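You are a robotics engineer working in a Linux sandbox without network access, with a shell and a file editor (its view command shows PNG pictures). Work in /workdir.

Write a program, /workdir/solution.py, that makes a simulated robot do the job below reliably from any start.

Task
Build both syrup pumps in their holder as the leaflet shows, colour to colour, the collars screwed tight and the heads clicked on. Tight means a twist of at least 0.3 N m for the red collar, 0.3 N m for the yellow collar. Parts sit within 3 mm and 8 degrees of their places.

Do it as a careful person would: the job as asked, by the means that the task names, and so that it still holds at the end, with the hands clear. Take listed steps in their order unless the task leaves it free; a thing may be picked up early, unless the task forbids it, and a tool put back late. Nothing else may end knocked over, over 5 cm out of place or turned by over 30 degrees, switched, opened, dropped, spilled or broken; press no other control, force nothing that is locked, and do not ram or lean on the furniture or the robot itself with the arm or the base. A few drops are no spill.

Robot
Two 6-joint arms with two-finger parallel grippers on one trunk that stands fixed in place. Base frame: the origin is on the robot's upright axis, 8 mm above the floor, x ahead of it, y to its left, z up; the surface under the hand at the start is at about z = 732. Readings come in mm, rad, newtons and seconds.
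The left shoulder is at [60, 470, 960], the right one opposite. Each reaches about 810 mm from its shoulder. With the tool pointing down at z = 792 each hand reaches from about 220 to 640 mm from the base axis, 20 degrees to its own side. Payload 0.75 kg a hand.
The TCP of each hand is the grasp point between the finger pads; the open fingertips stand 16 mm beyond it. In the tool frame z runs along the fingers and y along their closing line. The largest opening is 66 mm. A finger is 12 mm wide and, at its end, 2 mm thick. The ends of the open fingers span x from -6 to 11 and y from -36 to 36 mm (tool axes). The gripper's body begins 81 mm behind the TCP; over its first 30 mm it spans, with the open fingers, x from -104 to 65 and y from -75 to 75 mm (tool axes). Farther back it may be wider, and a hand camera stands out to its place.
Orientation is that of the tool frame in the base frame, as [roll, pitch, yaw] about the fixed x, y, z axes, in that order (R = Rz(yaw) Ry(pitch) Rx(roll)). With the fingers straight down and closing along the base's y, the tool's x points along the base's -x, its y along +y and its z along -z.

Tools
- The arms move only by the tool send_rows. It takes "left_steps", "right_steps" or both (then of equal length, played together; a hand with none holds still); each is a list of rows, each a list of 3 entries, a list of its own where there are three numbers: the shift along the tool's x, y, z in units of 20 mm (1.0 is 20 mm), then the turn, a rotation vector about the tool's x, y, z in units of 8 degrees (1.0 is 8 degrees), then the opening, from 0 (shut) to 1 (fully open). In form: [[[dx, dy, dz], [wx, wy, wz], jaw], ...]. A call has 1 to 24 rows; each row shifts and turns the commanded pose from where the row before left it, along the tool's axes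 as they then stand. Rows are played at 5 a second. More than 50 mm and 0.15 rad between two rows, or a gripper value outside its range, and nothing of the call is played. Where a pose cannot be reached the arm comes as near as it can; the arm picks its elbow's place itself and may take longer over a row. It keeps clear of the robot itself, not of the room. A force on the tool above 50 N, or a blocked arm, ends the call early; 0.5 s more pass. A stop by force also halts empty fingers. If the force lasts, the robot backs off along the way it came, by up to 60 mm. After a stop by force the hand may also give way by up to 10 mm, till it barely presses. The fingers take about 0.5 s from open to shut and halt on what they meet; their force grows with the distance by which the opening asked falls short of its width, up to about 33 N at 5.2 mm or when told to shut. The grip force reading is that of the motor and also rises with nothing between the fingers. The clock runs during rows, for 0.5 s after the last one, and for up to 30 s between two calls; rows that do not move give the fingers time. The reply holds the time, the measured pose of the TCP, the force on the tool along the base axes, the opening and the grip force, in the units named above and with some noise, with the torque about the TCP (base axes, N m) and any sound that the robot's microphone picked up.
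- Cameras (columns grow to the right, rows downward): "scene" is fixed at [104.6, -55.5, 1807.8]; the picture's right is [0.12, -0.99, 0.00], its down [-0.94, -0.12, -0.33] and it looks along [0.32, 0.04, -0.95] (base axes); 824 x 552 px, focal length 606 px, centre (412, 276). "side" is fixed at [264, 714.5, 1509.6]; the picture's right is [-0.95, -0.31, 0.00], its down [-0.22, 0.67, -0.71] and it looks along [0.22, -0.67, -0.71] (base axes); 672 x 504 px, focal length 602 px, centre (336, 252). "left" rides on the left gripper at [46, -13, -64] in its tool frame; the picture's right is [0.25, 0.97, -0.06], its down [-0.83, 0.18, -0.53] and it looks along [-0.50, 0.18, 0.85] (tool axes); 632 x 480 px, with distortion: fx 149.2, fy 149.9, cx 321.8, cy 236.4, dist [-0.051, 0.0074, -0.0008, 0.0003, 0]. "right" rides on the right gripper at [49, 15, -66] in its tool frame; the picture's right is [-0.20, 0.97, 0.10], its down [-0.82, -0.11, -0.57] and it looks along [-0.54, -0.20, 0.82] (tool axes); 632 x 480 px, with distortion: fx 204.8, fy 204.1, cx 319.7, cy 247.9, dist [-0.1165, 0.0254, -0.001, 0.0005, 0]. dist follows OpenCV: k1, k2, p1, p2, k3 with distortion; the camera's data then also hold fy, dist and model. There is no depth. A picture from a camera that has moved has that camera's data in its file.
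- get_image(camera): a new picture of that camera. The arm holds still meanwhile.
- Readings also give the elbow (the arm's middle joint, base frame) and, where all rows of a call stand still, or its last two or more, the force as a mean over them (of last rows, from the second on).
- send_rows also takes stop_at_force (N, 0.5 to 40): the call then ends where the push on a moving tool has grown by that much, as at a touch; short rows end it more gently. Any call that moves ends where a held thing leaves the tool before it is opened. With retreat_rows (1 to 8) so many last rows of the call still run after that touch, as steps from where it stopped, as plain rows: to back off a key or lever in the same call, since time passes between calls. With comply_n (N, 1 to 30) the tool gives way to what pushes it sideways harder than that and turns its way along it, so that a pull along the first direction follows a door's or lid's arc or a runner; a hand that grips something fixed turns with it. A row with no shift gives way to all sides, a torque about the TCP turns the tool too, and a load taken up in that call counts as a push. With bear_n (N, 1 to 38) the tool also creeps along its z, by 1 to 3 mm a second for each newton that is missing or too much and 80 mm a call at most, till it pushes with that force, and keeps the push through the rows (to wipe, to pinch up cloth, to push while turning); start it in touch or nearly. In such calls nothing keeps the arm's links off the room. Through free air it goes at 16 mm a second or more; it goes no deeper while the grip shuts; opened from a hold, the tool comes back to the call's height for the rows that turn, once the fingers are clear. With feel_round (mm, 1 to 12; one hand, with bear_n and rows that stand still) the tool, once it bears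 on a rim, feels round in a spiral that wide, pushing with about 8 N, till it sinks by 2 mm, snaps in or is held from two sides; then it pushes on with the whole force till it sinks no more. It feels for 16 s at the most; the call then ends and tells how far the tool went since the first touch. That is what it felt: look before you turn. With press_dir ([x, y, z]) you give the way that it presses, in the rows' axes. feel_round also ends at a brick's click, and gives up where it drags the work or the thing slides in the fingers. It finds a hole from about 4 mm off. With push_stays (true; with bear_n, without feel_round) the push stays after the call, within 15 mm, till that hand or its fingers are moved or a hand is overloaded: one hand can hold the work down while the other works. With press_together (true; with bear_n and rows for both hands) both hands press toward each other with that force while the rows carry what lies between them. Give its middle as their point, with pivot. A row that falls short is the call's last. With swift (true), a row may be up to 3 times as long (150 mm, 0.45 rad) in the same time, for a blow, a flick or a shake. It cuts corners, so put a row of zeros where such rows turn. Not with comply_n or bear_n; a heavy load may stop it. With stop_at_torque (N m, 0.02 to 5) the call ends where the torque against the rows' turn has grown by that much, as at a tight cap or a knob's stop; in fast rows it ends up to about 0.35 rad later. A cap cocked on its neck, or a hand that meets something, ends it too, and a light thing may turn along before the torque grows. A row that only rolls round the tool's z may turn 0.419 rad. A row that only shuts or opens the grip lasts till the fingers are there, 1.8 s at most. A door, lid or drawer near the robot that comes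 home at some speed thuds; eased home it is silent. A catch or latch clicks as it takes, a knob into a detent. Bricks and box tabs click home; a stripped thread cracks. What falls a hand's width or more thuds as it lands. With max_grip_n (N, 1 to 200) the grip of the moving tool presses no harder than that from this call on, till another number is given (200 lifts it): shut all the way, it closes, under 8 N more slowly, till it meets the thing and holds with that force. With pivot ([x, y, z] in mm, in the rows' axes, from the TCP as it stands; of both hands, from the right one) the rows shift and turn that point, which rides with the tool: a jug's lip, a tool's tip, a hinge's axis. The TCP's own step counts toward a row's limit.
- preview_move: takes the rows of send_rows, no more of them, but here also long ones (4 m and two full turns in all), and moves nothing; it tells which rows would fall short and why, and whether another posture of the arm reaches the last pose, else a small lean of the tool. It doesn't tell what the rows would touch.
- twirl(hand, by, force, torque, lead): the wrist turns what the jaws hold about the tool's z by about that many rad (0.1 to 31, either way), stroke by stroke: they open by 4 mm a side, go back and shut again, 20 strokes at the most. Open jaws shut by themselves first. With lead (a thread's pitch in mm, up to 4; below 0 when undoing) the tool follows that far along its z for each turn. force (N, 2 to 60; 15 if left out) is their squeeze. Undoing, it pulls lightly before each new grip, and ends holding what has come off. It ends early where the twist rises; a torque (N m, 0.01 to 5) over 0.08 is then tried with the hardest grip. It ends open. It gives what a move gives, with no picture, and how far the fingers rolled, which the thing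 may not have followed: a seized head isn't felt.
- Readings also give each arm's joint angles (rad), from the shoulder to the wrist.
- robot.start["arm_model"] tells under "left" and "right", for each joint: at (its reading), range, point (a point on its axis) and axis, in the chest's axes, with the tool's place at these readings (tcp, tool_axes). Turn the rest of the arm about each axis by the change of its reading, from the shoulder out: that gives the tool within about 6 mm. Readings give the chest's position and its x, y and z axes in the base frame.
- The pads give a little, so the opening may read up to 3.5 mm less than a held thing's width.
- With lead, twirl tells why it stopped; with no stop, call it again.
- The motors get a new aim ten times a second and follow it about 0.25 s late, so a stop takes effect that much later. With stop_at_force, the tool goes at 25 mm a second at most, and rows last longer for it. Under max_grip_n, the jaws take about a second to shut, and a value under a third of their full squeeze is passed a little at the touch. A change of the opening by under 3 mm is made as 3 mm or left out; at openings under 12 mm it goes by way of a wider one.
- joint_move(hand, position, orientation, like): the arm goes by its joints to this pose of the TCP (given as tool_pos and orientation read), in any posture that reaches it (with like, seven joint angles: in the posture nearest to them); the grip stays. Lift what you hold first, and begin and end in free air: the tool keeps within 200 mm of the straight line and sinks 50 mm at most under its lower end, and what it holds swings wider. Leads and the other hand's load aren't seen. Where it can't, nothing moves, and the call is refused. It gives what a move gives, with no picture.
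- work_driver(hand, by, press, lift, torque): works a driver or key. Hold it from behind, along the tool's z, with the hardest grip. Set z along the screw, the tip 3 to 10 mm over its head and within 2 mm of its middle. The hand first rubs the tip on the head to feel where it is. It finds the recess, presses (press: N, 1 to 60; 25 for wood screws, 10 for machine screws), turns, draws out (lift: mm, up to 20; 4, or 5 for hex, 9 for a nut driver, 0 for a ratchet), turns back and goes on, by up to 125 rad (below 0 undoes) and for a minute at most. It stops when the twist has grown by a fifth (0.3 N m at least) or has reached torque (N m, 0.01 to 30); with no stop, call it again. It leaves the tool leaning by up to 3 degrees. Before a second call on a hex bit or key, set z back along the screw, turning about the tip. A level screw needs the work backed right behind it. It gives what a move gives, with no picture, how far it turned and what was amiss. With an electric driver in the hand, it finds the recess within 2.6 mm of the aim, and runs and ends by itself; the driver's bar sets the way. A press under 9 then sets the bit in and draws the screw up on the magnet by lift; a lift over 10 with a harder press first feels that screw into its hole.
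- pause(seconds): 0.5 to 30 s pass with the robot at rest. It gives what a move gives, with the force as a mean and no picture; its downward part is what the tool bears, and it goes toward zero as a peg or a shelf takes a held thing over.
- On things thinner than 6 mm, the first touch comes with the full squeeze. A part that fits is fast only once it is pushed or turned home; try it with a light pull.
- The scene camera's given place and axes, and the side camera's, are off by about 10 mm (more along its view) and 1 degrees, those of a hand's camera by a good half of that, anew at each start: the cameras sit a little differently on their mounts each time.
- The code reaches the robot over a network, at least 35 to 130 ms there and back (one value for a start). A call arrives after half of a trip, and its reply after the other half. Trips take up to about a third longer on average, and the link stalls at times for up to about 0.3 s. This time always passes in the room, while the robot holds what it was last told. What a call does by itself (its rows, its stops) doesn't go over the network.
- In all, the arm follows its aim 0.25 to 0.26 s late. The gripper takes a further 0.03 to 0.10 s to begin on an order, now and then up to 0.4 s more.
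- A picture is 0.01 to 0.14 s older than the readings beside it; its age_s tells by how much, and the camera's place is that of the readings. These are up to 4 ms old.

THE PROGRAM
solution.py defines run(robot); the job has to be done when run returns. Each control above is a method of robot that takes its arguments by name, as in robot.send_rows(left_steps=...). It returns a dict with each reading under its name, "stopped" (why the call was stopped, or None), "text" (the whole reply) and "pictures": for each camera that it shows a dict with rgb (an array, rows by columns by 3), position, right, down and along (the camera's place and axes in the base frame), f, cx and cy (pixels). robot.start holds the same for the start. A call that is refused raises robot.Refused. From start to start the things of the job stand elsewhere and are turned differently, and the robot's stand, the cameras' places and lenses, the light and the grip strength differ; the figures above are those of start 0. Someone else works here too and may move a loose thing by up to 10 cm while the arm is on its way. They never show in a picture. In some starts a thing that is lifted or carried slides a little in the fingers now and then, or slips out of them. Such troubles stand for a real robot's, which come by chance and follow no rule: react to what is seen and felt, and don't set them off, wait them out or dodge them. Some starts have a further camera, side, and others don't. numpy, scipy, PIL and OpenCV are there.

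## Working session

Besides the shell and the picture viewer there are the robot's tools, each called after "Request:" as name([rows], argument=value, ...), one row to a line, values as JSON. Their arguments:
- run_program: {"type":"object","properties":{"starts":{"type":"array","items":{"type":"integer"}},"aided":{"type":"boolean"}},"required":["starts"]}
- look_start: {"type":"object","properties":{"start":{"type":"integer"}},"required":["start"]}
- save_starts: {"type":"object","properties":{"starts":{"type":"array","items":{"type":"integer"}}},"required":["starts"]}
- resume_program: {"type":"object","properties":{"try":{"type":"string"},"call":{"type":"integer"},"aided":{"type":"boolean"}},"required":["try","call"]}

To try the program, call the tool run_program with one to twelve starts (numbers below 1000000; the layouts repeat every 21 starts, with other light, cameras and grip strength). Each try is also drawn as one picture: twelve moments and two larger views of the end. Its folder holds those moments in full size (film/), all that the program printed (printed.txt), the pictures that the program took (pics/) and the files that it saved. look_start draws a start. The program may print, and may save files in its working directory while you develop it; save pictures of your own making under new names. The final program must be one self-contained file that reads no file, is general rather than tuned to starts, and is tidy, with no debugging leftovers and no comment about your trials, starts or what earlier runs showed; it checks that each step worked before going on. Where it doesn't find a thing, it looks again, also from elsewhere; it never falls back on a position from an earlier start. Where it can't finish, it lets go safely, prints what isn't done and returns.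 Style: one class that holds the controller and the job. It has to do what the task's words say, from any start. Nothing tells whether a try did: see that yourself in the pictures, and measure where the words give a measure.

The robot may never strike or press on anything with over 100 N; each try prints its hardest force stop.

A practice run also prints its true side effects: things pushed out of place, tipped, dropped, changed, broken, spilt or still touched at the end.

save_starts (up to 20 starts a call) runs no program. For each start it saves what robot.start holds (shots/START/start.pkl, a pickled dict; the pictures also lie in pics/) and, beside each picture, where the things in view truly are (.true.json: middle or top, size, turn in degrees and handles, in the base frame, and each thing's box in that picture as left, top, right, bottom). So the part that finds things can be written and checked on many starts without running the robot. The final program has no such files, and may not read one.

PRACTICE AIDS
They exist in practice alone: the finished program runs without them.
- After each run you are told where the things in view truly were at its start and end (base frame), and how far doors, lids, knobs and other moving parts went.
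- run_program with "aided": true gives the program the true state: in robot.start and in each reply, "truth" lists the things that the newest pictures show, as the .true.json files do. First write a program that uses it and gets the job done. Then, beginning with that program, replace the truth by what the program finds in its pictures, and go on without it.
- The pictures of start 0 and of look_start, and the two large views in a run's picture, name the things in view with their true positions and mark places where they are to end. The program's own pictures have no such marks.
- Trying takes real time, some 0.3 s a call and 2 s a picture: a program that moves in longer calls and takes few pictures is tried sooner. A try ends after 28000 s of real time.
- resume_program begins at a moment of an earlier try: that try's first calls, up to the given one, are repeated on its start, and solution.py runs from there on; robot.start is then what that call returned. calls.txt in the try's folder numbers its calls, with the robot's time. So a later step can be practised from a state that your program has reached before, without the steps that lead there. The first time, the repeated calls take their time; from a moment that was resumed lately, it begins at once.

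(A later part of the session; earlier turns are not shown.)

```bash
cd /workdir && ls src dev && wc -l src/* && cat src/10_geometry.py src/20_shapes.py
```

```text
dev:
__pycache__
base0.py
build.sh
exp1.py
exp2.py
harness.py
off.py
rend0.py
show.py
sol.py
sub.py

src:
10_geometry.py
20_shapes.py
30_vision.py
35_tables.py
40_estimate.py
50_motion.py
  171 src/10_geometry.py
  122 src/20_shapes.py
  274 src/30_vision.py
   27 src/35_tables.py
  271 src/40_estimate.py
  196 src/50_motion.py
 1061 total
"""Builds two syrup pumps in their holder.

The parts are found by drawing models of them into the pictures.  One Kalman filter holds the
parts' poses together with the errors of the arms and cameras, so every picture also calibrates
the robot.  Poses are 4x4 matrices in mm, in the base's axes with z = 0 on the table top.
"""
import itertools
from functools import lru_cache
from types import SimpleNamespace as Record

import cv2
import numpy as np
from scipy.linalg import block_diag
from scipy.spatial import ConvexHull, cKDTree
from scipy.spatial.transform import Rotation

F32 = np.float32
X, Y, Z = np.eye(3)
norm = np.linalg.norm


# ---------------------------------------------------------------- poses

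def shift(*vector):
    pose = np.eye(4)
    pose[:3, 3] = np.ravel(vector)
    return pose


def turn(axis, angle):
    """Rotation about axis 0, 1 or 2; an array of angles gives an array of poses."""
    pose = np.tile(np.eye(4), np.shape(angle) + (1, 1))
    a, b = (axis + 1) % 3, (axis + 2) % 3
    pose[..., a, a] = pose[..., b, b] = np.cos(angle)
    pose[..., b, a] = np.sin(angle)
    pose[..., a, b] = -np.sin(angle)
    return pose


def twist(six):
    pose = shift(six[:3])
    pose[:3, :3] = cv2.Rodrigues(np.asarray(six[3:6], float))[0]
    return pose


def untwist(pose):
    return np.r_[pose[:3, 3], Rotation.from_matrix(pose[:3, :3]).as_rotvec()]


def inverse(pose):
    return np.linalg.inv(pose)


def apply(pose, points):
    points = np.asarray(points, float)
    if points.ndim == 1:
        return pose[..., :3, :3] @ points + pose[..., :3, 3]
    return points @ np.swapaxes(pose[..., :3, :3], -1, -2) + pose[..., None, :3, 3]


def adjoint(pose):
    """Carries a small twist from a frame into that frame's parent."""
    x, y, z = pose[:3, 3]
    out = np.zeros((6, 6))
    out[:3, :3] = out[3:, 3:] = pose[:3, :3]
    out[:3, 3:] = np.array([[0, -z, y], [z, 0, -x], [-y, x, 0]]) @ pose[:3, :3]
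    return out


def between(start, end, shares):
    """Poses along the straight way from start to end."""
    step = untwist(inverse(start) @ end)
    return np.array([start @ twist(step * share) for share in shares])


def yaw_of(pose):
    return np.arctan2(pose[1, 0] - pose[0, 1], pose[0, 0] + pose[1, 1])


def wrap(angle, period=2 * np.pi):
    return (angle + period / 2) % period - period / 2


def corners(low, high):
    return np.array(list(itertools.product(*zip(low, high))), float)


# ---------------------------------------------------------------- arm kinematics

SHOULDERS = {'left': (60, 470, 960), 'right': (60, -470, 960)}
UPPER_ARM, FOREARM, WRIST_TO_TCP = (59.55, 0, 300), 300, 199.7
DOWN = turn(1, np.pi)
FLANGE = shift(WRIST_TO_TCP, 0, 0) @ turn(1, np.pi / 2)
JOINTS = [(np.eye(4), 2), (np.eye(4), 1), (shift(UPPER_ARM) @ turn(1, -np.pi / 2), 1),
          (shift(FOREARM, 0, 0), 0), (np.eye(4), 1), (np.eye(4), 0)]
JOINT_LOW = np.array([-2.0, -1.2, 0.55, -2.8, 0.3, -2.8])    # short of stops and singularities
JOINT_HIGH = np.array([2.0, 1.12, 2.8, 2.8, 2.08, 2.8])
PAD = np.array([3.5, 0, 11])                                 # where the fingers hold, tool frame


def link_poses(joints):
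    """The six links and the tool, from the shoulder, for one posture or an array of them."""
    poses = [np.eye(4)]
    for k, (offset, axis) in enumerate(JOINTS):
        poses.append(poses[-1] @ offset @ turn(axis, joints[..., k]))
    return poses[1:] + [poses[-1] @ FLANGE]


def solve_joints(tool):
    """Elbow-up joint angles for tool poses given from the shoulder."""
    x, y, z = np.moveaxis(apply(tool, -WRIST_TO_TCP * Z), -1, 0)
    upper, lean = norm(UPPER_ARM), np.arctan2(UPPER_ARM[0], UPPER_ARM[2])
    span = np.clip(np.sqrt(x * x + y * y + z * z), 50, upper + FOREARM - 0.01)
    waist = np.arctan2(y, x)
    shoulder = (np.arctan2(np.hypot(x, y), z) - lean
                - np.arccos((upper ** 2 + span ** 2 - FOREARM ** 2) / (2 * upper * span)))
    elbow = lean + np.arccos((span ** 2 - upper ** 2 - FOREARM ** 2) / (2 * upper * FOREARM))
    rest = turn(1, np.pi / 2 - shoulder - elbow) @ turn(2, -waist) @ tool @ inverse(FLANGE)
    return np.stack([waist, shoulder, elbow, np.arctan2(rest[..., 1, 0], -rest[..., 2, 0]),
                     np.arccos(np.clip(rest[..., 0, 0], -1, 1)),
                     np.arctan2(rest[..., 0, 1], rest[..., 0, 2])], -1)


def jacobian(joints, point):
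    """Shift of a point of the tool and turn of the tool for each joint, in the base's axes."""
    poses = link_poses(joints)
    spot = apply(poses[-1], point)
    return np.array([np.r_[np.cross(pose[:3, axis], spot - pose[:3, 3]), pose[:3, axis]]
                     for pose, (_, axis) in zip(poses, JOINTS)]).T


def sharpened(joints, tool, lever):
    """Rounded joint readings improved by a tool pose whose turns count as at this lever."""
    now, weights = link_poses(joints)[-1], np.repeat((1, lever), 3)
    rates = weights[:, None] * jacobian(joints, np.zeros(3))
    error = weights * np.r_[(tool - now)[:3, 3], untwist(tool @ inverse(now))[3:]]
    return joints + np.linalg.solve(rates.T @ rates + 100 ** 2 * np.eye(6), rates.T @ error)


def joint_lag(joints, way):
    """How far each soft joint trails its command, by weight and by friction against its way."""
    poses = link_poses(joints)
    masses = [(1, 0.8, 0.7 * np.array(UPPER_ARM)), (2, 0.85, 180 * X), (5, 0.7, 90 * X + 8 * Z)]
    load = np.array([sum(np.cross(apply(poses[link], at) - poses[k][:3, 3], -0.00981 * kg * Z)
                         @ poses[k][:3, axis] for link, kg, at in masses if link >= k)
                     for k, (_, axis) in enumerate(JOINTS)])
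    friction = np.array([1.6, 3.4 + 1.4 * abs(load[1]), 7.5, 2.4, 4.0, 2.0])
    return (friction * way - load * [0, 2.95, 1.8, 15, 5, 0]) / 1000


def paced(path, step):
    """Resamples a joint path into rows of at most step mm that start and end gently."""
    path = np.array(path)
    tools = link_poses(path)[-1]
    lengths = np.maximum.reduce([norm(np.diff(tools[:, :3, 3], axis=0), axis=1),
                                 230 * norm(np.diff(tools[:, :3, :3], axis=0), axis=(1, 2)),
                                 200 * abs(np.diff(path, axis=0)).max(1)])
    along = np.r_[0, np.cumsum(lengths + 1e-6)]
    for count in itertools.count(1):
        rows = np.arange(count)
        steps = np.minimum(np.minimum(5 + 9 * rows, 1.5 + 3.5 * rows[::-1] ** 1.6), step)
        if steps.sum() >= along[-1]:
            marks = np.cumsum(steps) / steps.sum() * along[-1]
            return list(np.array([np.interp(marks, along, angles) for angles in path.T]).T)


def attitude(heading, tilt):
    """Tool pose about its pads: fingers down, leaning by tilt so that they point to heading."""
    return turn(2, heading) @ turn(1, -np.asarray(tilt)) @ DOWN @ shift(-PAD)


# ---------------------------------------------------------------- models of the things

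PAINT = {'white': (200, 200, 195), 'milk': (185, 188, 178), 'red': (190, 35, 60),
         'yellow': (205, 170, 20), 'black': (42, 42, 46), 'hole': (20, 20, 20),
         'steel': (160, 164, 168), 'blue': (45, 90, 185), 'wood': (165, 125, 80),
         'grey': (150, 154, 154), 'robot': (38, 38, 40)}
POCKETS = {'red': 50, 'yellow': -50}


def hull(points, paint, pose=np.eye(4)):
    points = apply(pose, points)
    planes = np.unique(ConvexHull(points).equations.round(4) + 0.0, axis=0)
    return Record(form='hull', planes=planes.astype(F32), pose=np.eye(4), points=points,
                  paint=paint)


def block(low, high, paint, pose=np.eye(4)):
    return hull(corners(low, high), paint, pose)


def tube(radius, bottom, top, paint, bore=0, pose=np.eye(4)):
    rim = [(1.08 * radius * np.cos(a), 1.08 * radius * np.sin(a), z)
           for a in np.arange(8) * np.pi / 4 for z in (bottom, top)]
    return Record(form='tube', radius=radius, bore=bore, bottom=bottom, top=top, pose=pose,
                  points=apply(pose, rim), paint=paint)


def sphere(radius, paint):
    return Record(form='sphere', radius=radius, pose=shift(radius * Z), paint=paint,
                  points=tube(radius, 0, 2 * radius, paint).points)


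def holder_solids():
    solids = [block((-39.6, -94.1, 0), (39.6, 94.1, 3.6), 'grey'),
              block((-11.7, -116, 0), (11.7, 116, 2), 'grey')]
    for colour, y in POCKETS.items():
        solids += [block((26, -29.4, 3.6), (29.4, 29.4, 35), 'grey',
                         shift(y * Y) @ turn(2, k * np.pi / 2)) for k in range(4)]
        solids.append(block((-29.7, y - 26.7, 8.2), (-29.4, y + 26.7, 28.9), colour))
    return solids


@lru_cache(None)
def model(kind, colour=None):
    """The solids of a thing at its nominal size, standing on its origin."""
    if kind == 'holder':
        solids = holder_solids()
    elif kind == 'leaflet':
        solids = [block((0, -210, z), (4, 210, z + 30), 'white', turn(1, 0.52))
                  for z in range(0, 300, 30)]
    elif kind == 'rack':
        solids = [block((-115, -35, 0), (115, 35, 9.8), 'wood'),
                  tube(4, 10, 20, 'wood', 0, shift(85 * X)),
                  tube(5, 10, 18, 'wood', 0, shift(30 * X)),
                  tube(13, 10, 18, 'wood', 10, shift(-25 * X)),
                  tube(11, 10, 34, 'wood', 5, shift(-85 * X))]
    elif kind == 'bottle':
        shoulder = np.r_[corners((-25, -25, 73.1), (25, 25, 75.6)),
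                         corners((-14, -14, 78), (14, 14, 78.4))]
        solids = [block((-25, -25, 0), (25, 25, 34.4), 'white'),
                  block((-25, -25, 34.4), (25, 25, 73.1), colour), hull(shoulder, 'white'),
                  tube(15.9, 76, 94, 'white', 12.7), tube(12.7, 76, 78.6, 'hole')]
    elif kind == 'barrel':
        solids = [tube(3.9, 0, 35.3, 'milk'), tube(11.7, 35.3, 86.2, 'milk', 9.8),
                  tube(15.5, 86.2, 88.2, 'milk', 9.8), tube(12, 88.2, 98, 'milk', 9.8),
                  tube(10.3, 36, 50, 'hole')]
    elif kind == 'ball':
        solids = [sphere(6, 'blue')]
    elif kind == 'spring':
        solids = [tube(7.9, 0, 29.5, 'steel', 6.5)]
    elif kind == 'plunger':
        solids = [tube(8.4, 0, 12.4, 'black'), tube(4.9, 12.4, 42.3, 'black'),
                  tube(3.5, 42.3, 52, 'black')]
    elif kind == 'collar':
        solids = [tube(20.1, 0, 17.3, colour), tube(15.5, 17.3, 28, colour),
                  tube(5.2, 18, 28.1, 'hole')]
    elif kind == 'head':
        spout = shift(15.6 * Z) @ turn(1, -np.pi / 2)
        solids = [tube(10.5, 0, 13.8, colour), tube(14, 13.8, 20.6, colour),
                  tube(3.5, 10, 32.5, colour, 0, spout),
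                  tube(3.5, 0, 9, colour, 0, spout @ shift(31.5 * Z) @ turn(1, -0.62))]
    elif kind == 'finger':
        solids = [hull(np.r_[corners((-1.5, 0, 15.7), (8.5, 1.7, 15.8)),
                             corners((-25.1, 6.5, -50), (21.5, 31, -49.9))] * (1, colour, 1),
                       'robot')]
    elif kind == 'knuckle':
        solids = [hull(np.r_[corners((-18, 3, -28), (19, 24, -27.9)),
                             corners((-27, 4, -80), (31, 34, -42))] * (1, colour, 1), 'robot')]
    elif kind == 'palm':
        solids = [block((-38, -75, -111), (38, 75, -78), 'robot'),
                  block((-115, -27, -150), (-30, 27, -103), 'robot'),
                  block((-38, -38, -235), (38, 38, -111), 'robot')]
    elif kind == 'camera':
        solids = [block((-28, -16, -38), (21, 16, -4), 'robot')]
    elif kind == 'forearm':
        solids = [block((-40, -42, -42), (FOREARM, 42, 42), 'robot')]
    else:
        raise ValueError(kind)
    points = np.vstack([solid.points for solid in solids])
    middle = (points.min(0) + points.max(0)) / 2
    return Record(solids=solids, middle=middle, radius=norm(points - middle, axis=1).max(),
                  box=corners(points.min(0), points.max(0)))


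def chords(points, count):
    """Points along all straight lines between the given ones."""
    first, second = np.triu_indices(len(points), 1)
    share = np.linspace(0, 1, count)[:, None, None]
    return (points[first] * share + points[second] * (1 - share)).reshape(-1, 3)


@lru_cache(None)
def skin(kind, colour=None):
    """A thinned cloud of points over a model, its corners included."""
    shape = model(kind, colour)
    points = np.vstack([solid.points for solid in shape.solids]
                       + [chords(solid.points, 13) for solid in shape.solids])
    cell = np.clip(shape.radius / 4, 4, 30)
    keep = np.unique(np.round(points / cell), axis=0, return_index=True)[1]
    return points[np.union1d(keep, np.arange(len(shape.solids[0].points)))]
```

```bash
cd /workdir && cat src/30_vision.py src/35_tables.py
```

```text
# ---------------------------------------------------------------- drawing and matching

FINE = 2                                                     # rays per pixel, each way
OPPONENT = np.array([[1 / 3, 1 / 3, 1 / 3], [0.6, -0.6, 0], [0.3, 0.3, -0.6]])


def make_lens(picture):
    height, width = picture['rgb'].shape[:2]
    lens = Record(size=np.array([width, height]), dist=np.array(picture.get('dist', np.zeros(5))),
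                  focal=np.array([picture['f'], picture.get('fy', picture['f'])]),
                  centre=np.array([picture['cx'], picture['cy']]) - 0.5)
    grid = np.stack(np.meshgrid(np.arange(width), np.arange(height)), -1).reshape(-1, 2)
    rays = unproject(lens, grid).reshape(height, width, 3).astype(F32)
    lens.rays = cv2.resize(rays, None, fx=FINE, fy=FINE)
    lens.widest = 1.1 * (rays[..., :2] ** 2).sum(-1).max()
    return lens


def given_pose(picture):
    """The camera pose that a picture's data state."""
    left, _, right = np.linalg.svd(np.c_[picture['right'], picture['down'], picture['along']])
    pose = shift(picture['position'])
    pose[:3, :3] = left @ right
    return pose


def unproject(lens, pixels):
    flat = ((pixels - lens.centre) / lens.focal).reshape(-1, 1, 2)
    flat = cv2.undistortPointsIter(flat, np.eye(3), lens.dist, None, None, (1, 25, 0))[:, 0]
    return np.c_[flat, np.ones(len(flat))]


def project(lens, points):
    depth = np.maximum(points[..., 2], 0.01)
    x, y = points[..., 0] / depth, points[..., 1] / depth
    shrink = np.sqrt(lens.widest / np.maximum(x * x + y * y, lens.widest))
    x, y = x * shrink, y * shrink
    k1, k2, p1, p2, k3 = lens.dist
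    r = x * x + y * y
    gain = 1 + r * (k1 + r * (k2 + r * k3))
    return np.stack([x * gain + 2 * p1 * x * y + p2 * (r + 2 * x * x),
                     y * gain + 2 * p2 * x * y + p1 * (r + 2 * y * y)],
                    -1) * lens.focal + lens.centre


def pixel_box(lens, points, margin):
    """The pixels that a convex set of points in the camera's frame can cover."""
    if points[:, 2].max() < 3:
        return np.zeros(2, int), np.zeros(2, int)
    pixels = project(lens, chords(points, 7) if np.ptp(points, axis=0).max()
                     > 0.3 * points[:, 2].min() else points)
    return (np.clip(pixels.min(0) - margin, 0, lens.size).astype(int),
            np.clip(pixels.max(0) + margin + 1, 0, lens.size).astype(int))


def sample(image, pixels):
    return cv2.remap(image, pixels.astype(F32), None, cv2.INTER_LINEAR,
                     borderMode=cv2.BORDER_REPLICATE)


def develop(rgb):
    """A picture in opponent colours at a standard brightness, and the table's colour in it."""
    few = rgb[::4, ::4].reshape(-1, 3).astype(F32)
    bluish = (few[:, 2] > 1.12 * few[:, 0] + 1) & (few[:, 2] > few[:, 1]) & (few[:, 2] > 18)
    table = np.median(few[bluish], 0) if bluish.sum() > 200 else np.array([80., 100, 120])
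    gain = 95 / table.mean()
    return cv2.GaussianBlur(cv2.transform(rgb * F32(gain), OPPONENT), (0, 0), 0.6), table * gain


def gradients(image):
    return np.dstack([cv2.Sobel(image, -1, 1, 0, scale=1 / 8),
                      cv2.Sobel(image, -1, 0, 1, scale=1 / 8)])


def cast_hull(solid, eye, rays, up):
    near = np.zeros(rays.shape[:2], F32)
    far, facing = near + np.inf, near.copy()
    for plane in solid.planes:
        slope, gap = rays @ plane[:3], -(eye @ plane[:3] + plane[3])
        depth = gap / slope
        depth[~(depth > 0)] = np.inf
        if gap < 0:
            facing[depth > near] = plane[:3] @ up
            np.maximum(near, depth, out=near)
        else:
            np.minimum(far, depth, out=far)
    near[(near >= far) | (near == 0)] = np.inf
    return near, facing


def cast_sphere(solid, eye, rays, up):
    a, b = (rays * rays).sum(-1), rays @ eye
    depth = (-b - np.sqrt(b * b - a * (eye @ eye - solid.radius ** 2))) / a
    return np.where(depth > 0, depth, np.inf), (eye @ up + depth * (rays @ up)) / solid.radius


def cast_tube(solid, eye, rays, up):
    x, y, z = cv2.split(rays)
    flat = x * x + y * y + F32(1e-12)
    closest, miss = -(x * eye[0] + y * eye[1]) / flat, (x * eye[1] - y * eye[0]) ** 2 / flat

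    def wall(radius, side):
        depth = closest + side * np.sqrt((F32(radius ** 2) - miss) / flat)
        height = eye[2] + depth * z
        return np.where((height >= solid.bottom) & (height <= solid.top) & (depth > 0),
                        depth, np.inf)

    near = wall(solid.radius, -1)
    facing = ((eye[0] + near * x) * up[0] + (eye[1] + near * y) * up[1]) / F32(solid.radius)
    if not solid.bottom <= eye[2] <= solid.top:
        level, side = (solid.top, 1) if eye[2] > solid.top else (solid.bottom, -1)
        depth = (F32(level) - eye[2]) / z
        square = miss + flat * (depth - closest) ** 2
        hit = (square <= solid.radius ** 2) & (square >= solid.bore ** 2) & (depth > 0)
        near[hit], facing[hit] = depth[hit], side * up[2]
    if solid.bore:
        depth = wall(solid.bore, 1)
        hit = depth < near
        near[hit], facing[hit] = depth[hit], -1
    return near, facing


def draw(view, items, up, low, high):
    """Ray-casts items (model, pose in the camera's frame, size) over a box of a view's pixels."""
    rays = view.lens.rays[FINE * low[1]:FINE * high[1], FINE * low[0]:FINE * high[0]]
    depth = np.full(rays.shape[:2], np.inf, F32)
    owner = np.full(rays.shape[:2], -1, np.int8)
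    rgb = np.empty(rays.shape, F32)
    rgb[:] = view.table
    casters = {'hull': cast_hull, 'sphere': cast_sphere, 'tube': cast_tube}

    def window(points):
        start, end = (np.clip(pixel_box(view.lens, points, 2), low, high) - low) * FINE
        return np.s_[start[1]:end[1], start[0]:end[0]] if (end > start).all() else None

    for index, (shape, pose, size) in enumerate(items):
        if len(shape.solids) > 1 and window(apply(pose, size * shape.box)) is None:
            continue
        for solid in shape.solids:
            part = window(apply(pose, size * solid.points))
            if part is None:
                continue
            axes = pose[:3, :3] @ solid.pose[:3, :3]
            eye = -apply(pose, size * solid.pose[:3, 3]) @ axes / size
            with np.errstate(all='ignore'):
                near, facing = casters[solid.form](solid, eye.astype(F32),
                                                   cv2.transform(rays[part], axes.T / size),
                                                   (up @ axes).astype(F32))
            hit = near < depth[part]
            depth[part][hit], owner[part][hit] = near[hit], index
            rgb[part][hit] = np.outer(0.68 + 0.32 * np.maximum(facing[hit], -0.5),
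                                      F32(PAINT[solid.paint]))
    image = cv2.transform(cv2.resize(rgb, tuple(high - low), interpolation=cv2.INTER_AREA),
                          OPPONENT)
    return Record(low=low, depth=depth, owner=owner, rgb=rgb,
                  image=cv2.GaussianBlur(image, (0, 0), 0.9))


def outlines(lens, drawing, count):
    """For each of the first items of a drawing, points on its unhidden edges (or None)."""
    depth, owner = drawing.depth, drawing.owner
    height, width = depth.shape
    found = []
    for dy, dx in ((0, 1), (1, 0)):
        step = cv2.absdiff(drawing.rgb[dy:, dx:], drawing.rgb[:height - dy, :width - dx])
        y, x = np.nonzero(cv2.transform(step, np.ones((1, 3))) > 25)
        behind = depth[y, x] > depth[y + dy, x + dx]
        found.append(np.c_[x + dx * behind, y + dy * behind, x + dx / 2, y + dy / 2])
    found = np.random.default_rng(0).permutation(np.vstack(found))
    found = found[((found[:, :2] > 6 * FINE)
                   & (found[:, :2] < np.array([width, height]) - 7 * FINE)).all(1)]
    columns, rows = found[:, :2].astype(int).T
    slopes = gradients(drawing.image)
    result = []
    for index in range(count):
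        mine = np.flatnonzero(owner[rows, columns] == index)
        x, y = columns[mine], rows[mine]
        free = np.ones(len(mine), bool)
        for dx, dy in itertools.product((-3 * FINE, 0, 3 * FINE), repeat=2):
            other = owner[y + dy, x + dx]
            free &= (other == index) | (depth[y + dy, x + dx] > depth[y, x] - 3)
        chosen = mine[free][:240]
        if len(chosen) < 16:
            result.append(None)
            continue
        pixels = (found[chosen, 2:] + 0.5) / FINE - 0.5
        gx, gy = np.split(sample(slopes, pixels[None])[0], 2, axis=1)
        angle = 0.5 * np.arctan2(2 * (gx * gy).sum(1), (gx * gx - gy * gy).sum(1))
        pixels = pixels + drawing.low
        result.append(Record(
            pixels=pixels, normals=np.c_[np.cos(angle), np.sin(angle)], slopes=np.c_[gx, gy],
            points=unproject(lens, pixels) * depth[rows[chosen], columns[chosen], None],
            length=free.sum() / FINE / 1.27))
    return result


def likely_shifts(image, outline, radius):
    """The few shifts at which an outline fits a picture best, each with its score."""
    spots = np.round(outline.pixels[:110]).astype(int)
    low, high = spots.min(0) - radius, spots.max(0) + radius + 1
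    field = gradients(sample(image, np.dstack(np.meshgrid(*map(np.arange, low, high)))))
    field /= np.sqrt((field * field).sum(2, keepdims=True) + 16)
    strength = norm(outline.slopes[:110], axis=1) + 1e-6
    weights = np.minimum(strength, 12) / np.minimum(strength, 12).sum()
    span = 2 * radius + 1
    score = sum(field[y:y + span, x:x + span] @ (slope * weight) for (x, y), slope, weight
                in zip(spots - low - radius, outline.slopes, weights / strength))
    y, x = np.nonzero((score >= cv2.dilate(score, np.ones((5, 5)))) & (score > 0.2))
    return [(np.array([x[k], y[k]]) - radius, score[y[k], x[k]])
            for k in np.argsort(-score[y, x])[:4]]


def agreeing_shifts(options, spread, worths):
    """Chooses at most one shift for each outline so that they suit their joint covariance."""
    pairs = [(k, offset, worths[k] * (score - 0.2))
             for k, shifts in enumerate(options) for offset, score in shifts]
    best_total, best = 0, {}
    for seed in sorted(pairs, key=lambda pair: -pair[2])[:6]:
        mean, cover, chosen, total, left = np.zeros(len(spread)), spread, {}, 0, [seed]
        while left:
            gains = []
            for k, offset, worth in left:
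                own = slice(2 * k, 2 * k + 2)
                distance = (offset - mean[own]) @ np.linalg.solve(cover[own, own],
                                                                  offset - mean[own])
                gains.append(worth - distance / 2 if distance < 20 else -1)
            if max(gains) <= 0:
                break
            k, offset, _ = left[np.argmax(gains)]
            own = slice(2 * k, 2 * k + 2)
            gain = cover[:, own] @ inverse(cover[own, own])
            mean, cover = mean + gain @ (offset - mean[own]), cover - gain @ cover[own]
            chosen[k], total = offset, total + max(gains)
            left = [pair for pair in pairs if pair[0] not in chosen]
        if total > best_total:
            best_total, best = total, chosen
    return best


def edge_offsets(image, drawing, outline, offset, reach):
    """How far along its normal each drawn edge point is seen, and how alike it looks there."""
    half, steps = 5, int(2 * reach)
    along = outline.normals[:, None, ::-1] * (-1, 1)

    def profile(source, pixels, extent):
        line = (pixels[:, None] + (np.arange(-extent, extent + 2)[:, None] - 0.5) / 2
                * outline.normals[:, None])
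        return np.diff(sum(sample(source, line + k * along) for k in (-1, 0, 1)), axis=1) / 1.5

    drawn = profile(drawing.image, outline.pixels - drawing.low, half)
    seen = np.lib.stride_tricks.sliding_window_view(
        profile(image, outline.pixels + offset, half + steps), 2 * half + 1, axis=1)
    taper = np.hanning(2 * half + 3)[1:-1].astype(F32) / (half + 1)
    energy = np.einsum('njc,j->n', drawn * drawn, taper)[:, None] + 1e-6
    alike = (np.einsum('njc,nkcj->nk', drawn * taper[:, None], seen)
             / np.sqrt(energy * (np.einsum('nkcj,j->nk', seen * seen, taper) + 4 + energy / 20)))
    before, here, after = alike[:, :-2], alike[:, 1:-1], alike[:, 2:]
    places = np.arange(1 - steps, steps)
    peaks = np.where((here >= before) & (here >= after), here, 0)
    best = np.arange(len(alike)), np.argmax(peaks - 0.1 * (places / steps) ** 2, 1)
    fraction = (before - after)[best] / np.minimum(2 * (before + after - 2 * here)[best], -1e-6)
    quality = np.clip((peaks[best] - 0.4) / 0.4, 0, 1)
    return ((places[best[1]] + np.clip(fraction, -1, 1)) / 2 + outline.normals @ offset, quality,
            np.minimum(np.sqrt(energy[:, 0]) / 8, 1))


def pixel_rates(lens, points, directions, origin):
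    """How pixels move along directions as a thing shifts, turns and grows before the camera."""
    here = project(lens, points)
    rates = np.stack([((project(lens, points + 0.01 * axis) - here) * directions).sum(1) * 100
                      for axis in (X, Y, Z)], 1)
    return np.c_[rates, np.cross(points, rates), ((points - origin) * rates).sum(1)]


# ---------------------------------------------------------------- the job

ORDER = ('bottle', 'barrel', 'ball', 'spring', 'plunger', 'collar', 'head')
SCALED = ORDER + ('holder', 'rack')
# grip, width: where the pads hold a part.  period: the turn after which it is the same again.
PARTS = {
    'bottle': Record(grip=87.5, width=32, period=90),
    'barrel': Record(grip=96, width=24, period=0),
    'ball': Record(grip=6, width=12, period=0),
    'spring': Record(grip=22, width=17, period=0),
    'plunger': Record(grip=37, width=10, period=0),
    'collar': Record(grip=10, width=41, period=0),
    'head': Record(grip=15, width=28, period=360)}
ARM_PLAY = np.repeat((0.35, 0.0012), 3)                      # what the encoders can't resolve
HEADINGS, TILTS = np.radians(np.arange(0, 360, 10)), np.radians(np.arange(-20, 81, 5))
MAP_CORNER, MAP_CELL, MAP_SIZE = np.array([0, -900]), 2, np.array([550, 950])
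MARGINS = np.array([0, 2, 4, 6, 10, 16, 24, 32])
PLATFORM = corners((-50, -640, 0), (185, 640, 105))


def room_around(relief, points):
    """The widest margin at which a whole cloud of points stays above a height map."""
    cells = np.clip((points[..., :2] - MAP_CORNER) / MAP_CELL + 0.5, 0, MAP_SIZE - 1).astype(int)
    above = (relief[cells[..., 1], cells[..., 0]] < points[..., 2:]).all(-2)
    return np.r_[-20, MARGINS][above.sum(-1)]
```

```bash
cd /workdir && cat src/40_estimate.py
```

```text
class PumpBuilder:
    """The controller and the job."""

    def __init__(self, robot):
        self.robot = robot
        self.scale = 1.0
        self.cover = np.array([[0.05 ** 2]])
        self.nodes = []
        self.things = []
        self.lenses = {}
        self.mounts = {}
        self.stand = self.add_node(shift(-738 * Z), [0, 0, 9, 0, 0, 0])
        self.arms = {hand: self.make_arm(hand) for hand in SHOULDERS}
        self.take_readings(robot.start)
        for name in ('scene', *SHOULDERS):
            picture = (robot.start['pictures'].get(name)
                       or robot.get_image(camera=name)['pictures'][name])
            self.lenses[name] = make_lens(picture)
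            if name in self.arms:
                pose, spread = inverse(self.arms[name].read) @ given_pose(picture), (5, 0.01)
            else:
                pose, spread = given_pose(picture), (11, 0.018)
            self.mounts[name] = self.add_node(pose, np.repeat(spread, 3), given=pose)

    def make_arm(self, hand):
        errors = [self.add_node(np.eye(4), np.r_[[5 if k == 0 else 0.6] * 3,
                                                 0.003 + 0.04 * np.eye(3)[axis]])
                  for k, (_, axis) in enumerate(JOINTS)]
        return Record(hand=hand, side=np.sign(SHOULDERS[hand][1]), errors=errors, held=None,
                      command=None, aim=None, trim=np.zeros(6), way=np.zeros(6), opening=66)

    def take_readings(self, reply):
        self.reply = reply
        for hand, arm in self.arms.items():
            arm.read = shift(reply[f'{hand}_tool_pos'])
            arm.read[:3, :3] = Rotation.from_euler('xyz', reply[f'{hand}_orientation']).as_matrix()
            angles = np.delete(reply[f'{hand}_joint angles'], 2)
            angles[[0, 3, 5]] *= -arm.side
            arm.joints = sharpened(angles, inverse(shift(SHOULDERS[hand])) @ arm.read, 150)
            arm.width = reply[f'{hand}_grip_width']
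            arm.force = np.array(reply[f'{hand}_contact_force'])
            arm.torque = np.array(reply[f'{hand}_wrist_torque'])

    # ------------------------------------------------------------ the filter

    def add_node(self, pose, spread, **fields):
        """A pose that the filter estimates; its error is a twist in its own frame."""
        count = len(self.cover)
        self.cover = np.pad(self.cover, (0, 6))
        node = Record(slot=slice(count, count + 6), pose=pose, **fields)
        self.cover[node.slot, node.slot] = np.diag(np.square(spread))
        self.nodes.append(node)
        return node

    def add_thing(self, kind, colour, pose):
        thing = self.add_node(pose, np.zeros(6), kind=kind, colour=colour, arm=None, fitted=False)
        self.things.append(thing)
        return thing

    def loosen(self, thing, shifts, turns, about=None):
        """Lets a thing have moved, in the base's axes at its foot or in the frame given."""
        pose = self.pose_of(thing)
        carry = adjoint(inverse(pose) @ (shift(pose[:3, 3]) if about is None else about))
        spread = np.r_[np.broadcast_to(shifts, 3), np.broadcast_to(turns, 3)]
        self.cover[thing.slot, thing.slot] += carry * spread ** 2 @ carry.T

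    def follow(self, links):
        """The pose at the end of a chain of fixed poses and nodes, and its rates by the state."""
        pose, rates = np.eye(4), np.zeros((6, len(self.cover)))
        for link in links:
            if isinstance(link, Record):
                pose = pose @ link.pose
                rates[:, link.slot] = adjoint(pose)
            else:
                pose = pose @ link
        return pose, rates

    def arm_chain(self, arm, joints=None):
        if arm is None:
            return []
        links = [self.stand, shift(SHOULDERS[arm.hand])]
        for (offset, axis), error, angle in zip(JOINTS, arm.errors,
                                                arm.joints if joints is None else joints):
            links += [offset, error, turn(axis, angle)]
        return links + [FLANGE]

    def tool(self, arm, joints=None):
        """Where the tool truly is at these joint readings, or at the present ones."""
        return self.follow(self.arm_chain(arm, joints))[0]

    def pose_of(self, thing):
        return thing.pose if thing.arm is None else self.tool(thing.arm) @ thing.pose

    def hand_over(self, thing, arm):
        """From now on the thing rides with this arm, or with none."""
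        pose, rates = self.follow(self.arm_chain(thing.arm) + [thing])
        parent, parent_rates = self.follow(self.arm_chain(arm))
        change = np.eye(len(self.cover))
        change[thing.slot] = adjoint(inverse(pose)) @ (rates - parent_rates)
        self.cover = change @ self.cover @ change.T
        if thing.arm:
            thing.arm.held = None
        thing.pose, thing.arm = inverse(parent) @ pose, arm
        if arm:
            arm.held = thing

    def nudge(self, step):
        self.scale *= 1 + step[0]
        for node in self.nodes:
            node.pose = node.pose @ twist(step[node.slot])

    # ------------------------------------------------------------ looking

    def snap(self, camera):
        picture = self.robot.get_image(camera=camera)['pictures'][camera]
        if camera in self.arms:
            tool = given_pose(picture) @ inverse(self.mounts[camera].given)
            self.arms[camera].joints = sharpened(self.arms[camera].joints,
                                                 inverse(shift(SHOULDERS[camera])) @ tool, 1500)
        image, table = develop(picture['rgb'])
        return Record(camera=camera, lens=self.lenses[camera], image=image, table=table,
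                      joints={hand: arm.joints for hand, arm in self.arms.items()},
                      widths={hand: arm.width for hand, arm in self.arms.items()})

    def camera_chain(self, view):
        arm = self.arms.get(view.camera)
        carrier = self.arm_chain(arm, view.joints[arm.hand]) if arm else [self.stand]
        return carrier + [self.mounts[view.camera]]

    def hand_pieces(self, arm, width):
        """(kind, side, pose in the tool's frame) of the pieces of a hand."""
        return [(kind, side, shift(side * width / 2 * Y))
                for kind in ('finger', 'knuckle') for side in (1, -1)] + [
            ('palm', None, np.eye(4)), ('camera', None, shift(self.mounts[arm.hand].pose[:3, 3]))]

    def robot_pieces(self, view):
        pieces = []
        for hand, arm in self.arms.items():
            links = link_poses(view.joints[hand])
            listed = self.hand_pieces(arm, view.widths[hand])
            listed.append(('forearm', None, inverse(links[-1]) @ links[2]))
            pieces += [Record(slot=(hand, kind, side), kind=kind, colour=side, pose=pose, arm=arm)
                       for kind, side, pose in listed[:4 if hand == view.camera else None]]
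        return pieces

    def sight(self, view, wanted, whole=False):
        """Draws what a view should show; gives the drawing and the wanted things' outlines."""
        camera, camera_rates = self.follow(self.camera_chain(view))
        to_camera = inverse(camera)
        carriers = {hand: self.follow(self.arm_chain(arm, view.joints[hand]))
                    for hand, arm in self.arms.items()}
        others = [thing for thing in self.things + self.robot_pieces(view)
                  if all(thing.slot != one.slot for one in wanted)]
        items = [(model(thing.kind, thing.colour),
                  to_camera @ (carriers[thing.arm.hand][0] if thing.arm else np.eye(4))
                  @ thing.pose, self.size_of(thing)) for thing in wanted + others]
        boxes = np.array([pixel_box(view.lens, apply(pose, size * shape.box), 10)
                          for shape, pose, size in items[:len(wanted)]]
                         + [((0, 0), view.lens.size * whole)])
        boxes = boxes[(boxes[:, 1] - boxes[:, 0]).min(1) > 14]
        if not len(boxes):
            return None, []
        drawing = draw(view, items, camera[2, :3], boxes[:, 0].min(0), boxes[:, 1].max(0))
        seen = []
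        for index, outline in enumerate(outlines(view.lens, drawing, len(wanted))):
            if outline is None or outline.length < 14:
                continue
            thing = wanted[index]
            carrier, rates = carriers[thing.arm.hand] if thing.arm else self.follow([])
            if isinstance(thing.slot, slice):
                rates = rates + self.follow([carrier, thing])[1]
            grows = np.eye(1, len(self.cover)) * (thing.kind in SCALED)
            outline.rates = np.r_[adjoint(to_camera) @ (rates - camera_rates), grows]
            outline.play = np.zeros((7, 12))
            for k, (hand, arm) in enumerate(self.arms.items()):
                share = (thing.arm is arm) - (view.camera == hand)
                outline.play[:6, 6 * k:6 * k + 6] = (adjoint(to_camera @ carriers[hand][0])
                                                     * ARM_PLAY * share)
            outline.thing, outline.index, outline.origin = thing, index, items[index][1][:3, 3]
            outline.zoom = view.lens.focal[0] / outline.points[:, 2].mean()
            seen.append(outline)
        return drawing, seen

    def size_of(self, thing):
        return self.scale if thing.kind in SCALED else 1

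    def expected_spread(self, seen):
        rates = np.vstack([outline.rates for outline in seen])
        play = np.vstack([outline.play for outline in seen])
        return rates, rates @ self.cover @ rates.T + play @ play.T

    def coarse_shifts(self, view, seen):
        """The shift of each outline in the picture, as far as they agree with each other."""
        rates = block_diag(*[pixel_rates(view.lens, np.tile(outline.points.mean(0), (2, 1)),
                                         np.eye(2), outline.origin) for outline in seen])
        spread = rates @ self.expected_spread(seen)[1] @ rates.T
        widths = np.sqrt(np.diag(spread).reshape(-1, 2).max(1))
        spread += np.diag(np.repeat(1 + np.minimum(0.2 * widths, 2), 2) ** 2)
        options = [likely_shifts(view.image, outline, int(min(3 * width + 4, 48)))
                   for outline, width in zip(seen, widths)]
        return agreeing_shifts(options, spread,
                               [np.clip(outline.length / 4, 15, 40) for outline in seen])

    def absorb(self, view, wanted):
        """Fits the state to a view.  Gives the outlines in sight, each with its score (0 to 1)."""
        drawing, seen = self.sight(view, wanted)
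        shifts = self.coarse_shifts(view, seen) if seen else {}
        results = {outline.index: outline for outline in seen}
        for outline in seen:
            outline.score = 0
        offsets = {seen[k].index: offset for k, offset in shifts.items()}
        total, shrink = np.zeros(len(self.cover)), 0
        for reach in (4, 3, 3, 2.5, 2.5, 2.5):
            seen = [outline for outline in seen if outline.index in offsets]
            if not seen:
                self.nudge(-total)
                return list(results.values())
            for outline in seen:
                outline.offsets, outline.quality, outline.strength = edge_offsets(
                    view.image, drawing, outline, offsets[outline.index], reach)
                outline.guess = outline.normals @ offsets[outline.index]
                outline.drawing = drawing
                results[outline.index] = outline
            estimate, shrink, moved = self.fit_edges(view, seen, total)
            self.nudge(estimate - total)
            total = estimate
            if moved < 1.2:
                break
            offsets = {outline.index: np.zeros(2) for outline in seen}
            drawing, seen = self.sight(view, wanted)
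        self.cover -= (shrink + shrink.T) / 2
        return list(results.values())

    def fit_edges(self, view, seen, total):
        """One robust Kalman step: the state's change, its covariance's, and the pixels moved."""
        rates, spread = self.expected_spread(seen)
        so_far = (rates @ total).reshape(-1, 7)
        for outline in seen:
            outward = ((outline.pixels - outline.pixels.mean(0)) * outline.normals).sum(1)
            outline.rows = pixel_rates(view.lens, outline.points, outline.normals, outline.origin)
            outline.noise = np.hypot(0.45, 0.35 * outline.zoom)
            outline.biases = outline.noise * np.c_[0.35 * outline.normals, 0.6 * np.sign(outward)]
            outline.misfit = outline.offsets - outline.guess
        for softness in (4, 2.5, 1.6, 1.3):
            blocks, pulls = [], []
            for outline, done in zip(seen, so_far):
                weights = (outline.quality * outline.strength / outline.noise ** 2
                           / (1 + (outline.misfit / softness / outline.noise) ** 2) ** 2
                           * min(outline.length / 4, 60) / len(outline.pixels))
                if softness < 2:
                    weights = weights * np.clip((outline.score - 0.2) / 0.25, 0, 1) ** 2
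                weighted = outline.biases.T * weights
                outline.unbias = outline.biases @ np.linalg.solve(
                    weighted @ outline.biases + np.eye(3), weighted)
                weighted = (outline.rows - outline.unbias @ outline.rows).T * weights
                blocks.append(weighted @ outline.rows)
                pulls.append(weighted @ (outline.offsets + outline.rows @ done))
            information = block_diag(*blocks)
            blend = inverse(np.eye(len(spread)) + information @ spread)
            pull = blend @ np.concatenate(pulls)
            moved = 0
            for outline, change in zip(seen, (spread @ pull).reshape(-1, 7) - so_far):
                left = outline.offsets - outline.rows @ change
                outline.misfit = left - outline.unbias @ left
                outline.score = np.average(
                    outline.quality * np.exp(-0.5 * (left / (2 * outline.noise)) ** 2),
                    weights=outline.strength)
                moved = max(moved, np.percentile(abs(outline.rows @ change), 90))
        gain = self.cover @ rates.T
        return gain @ pull, gain @ blend @ information @ gain.T, moved
```

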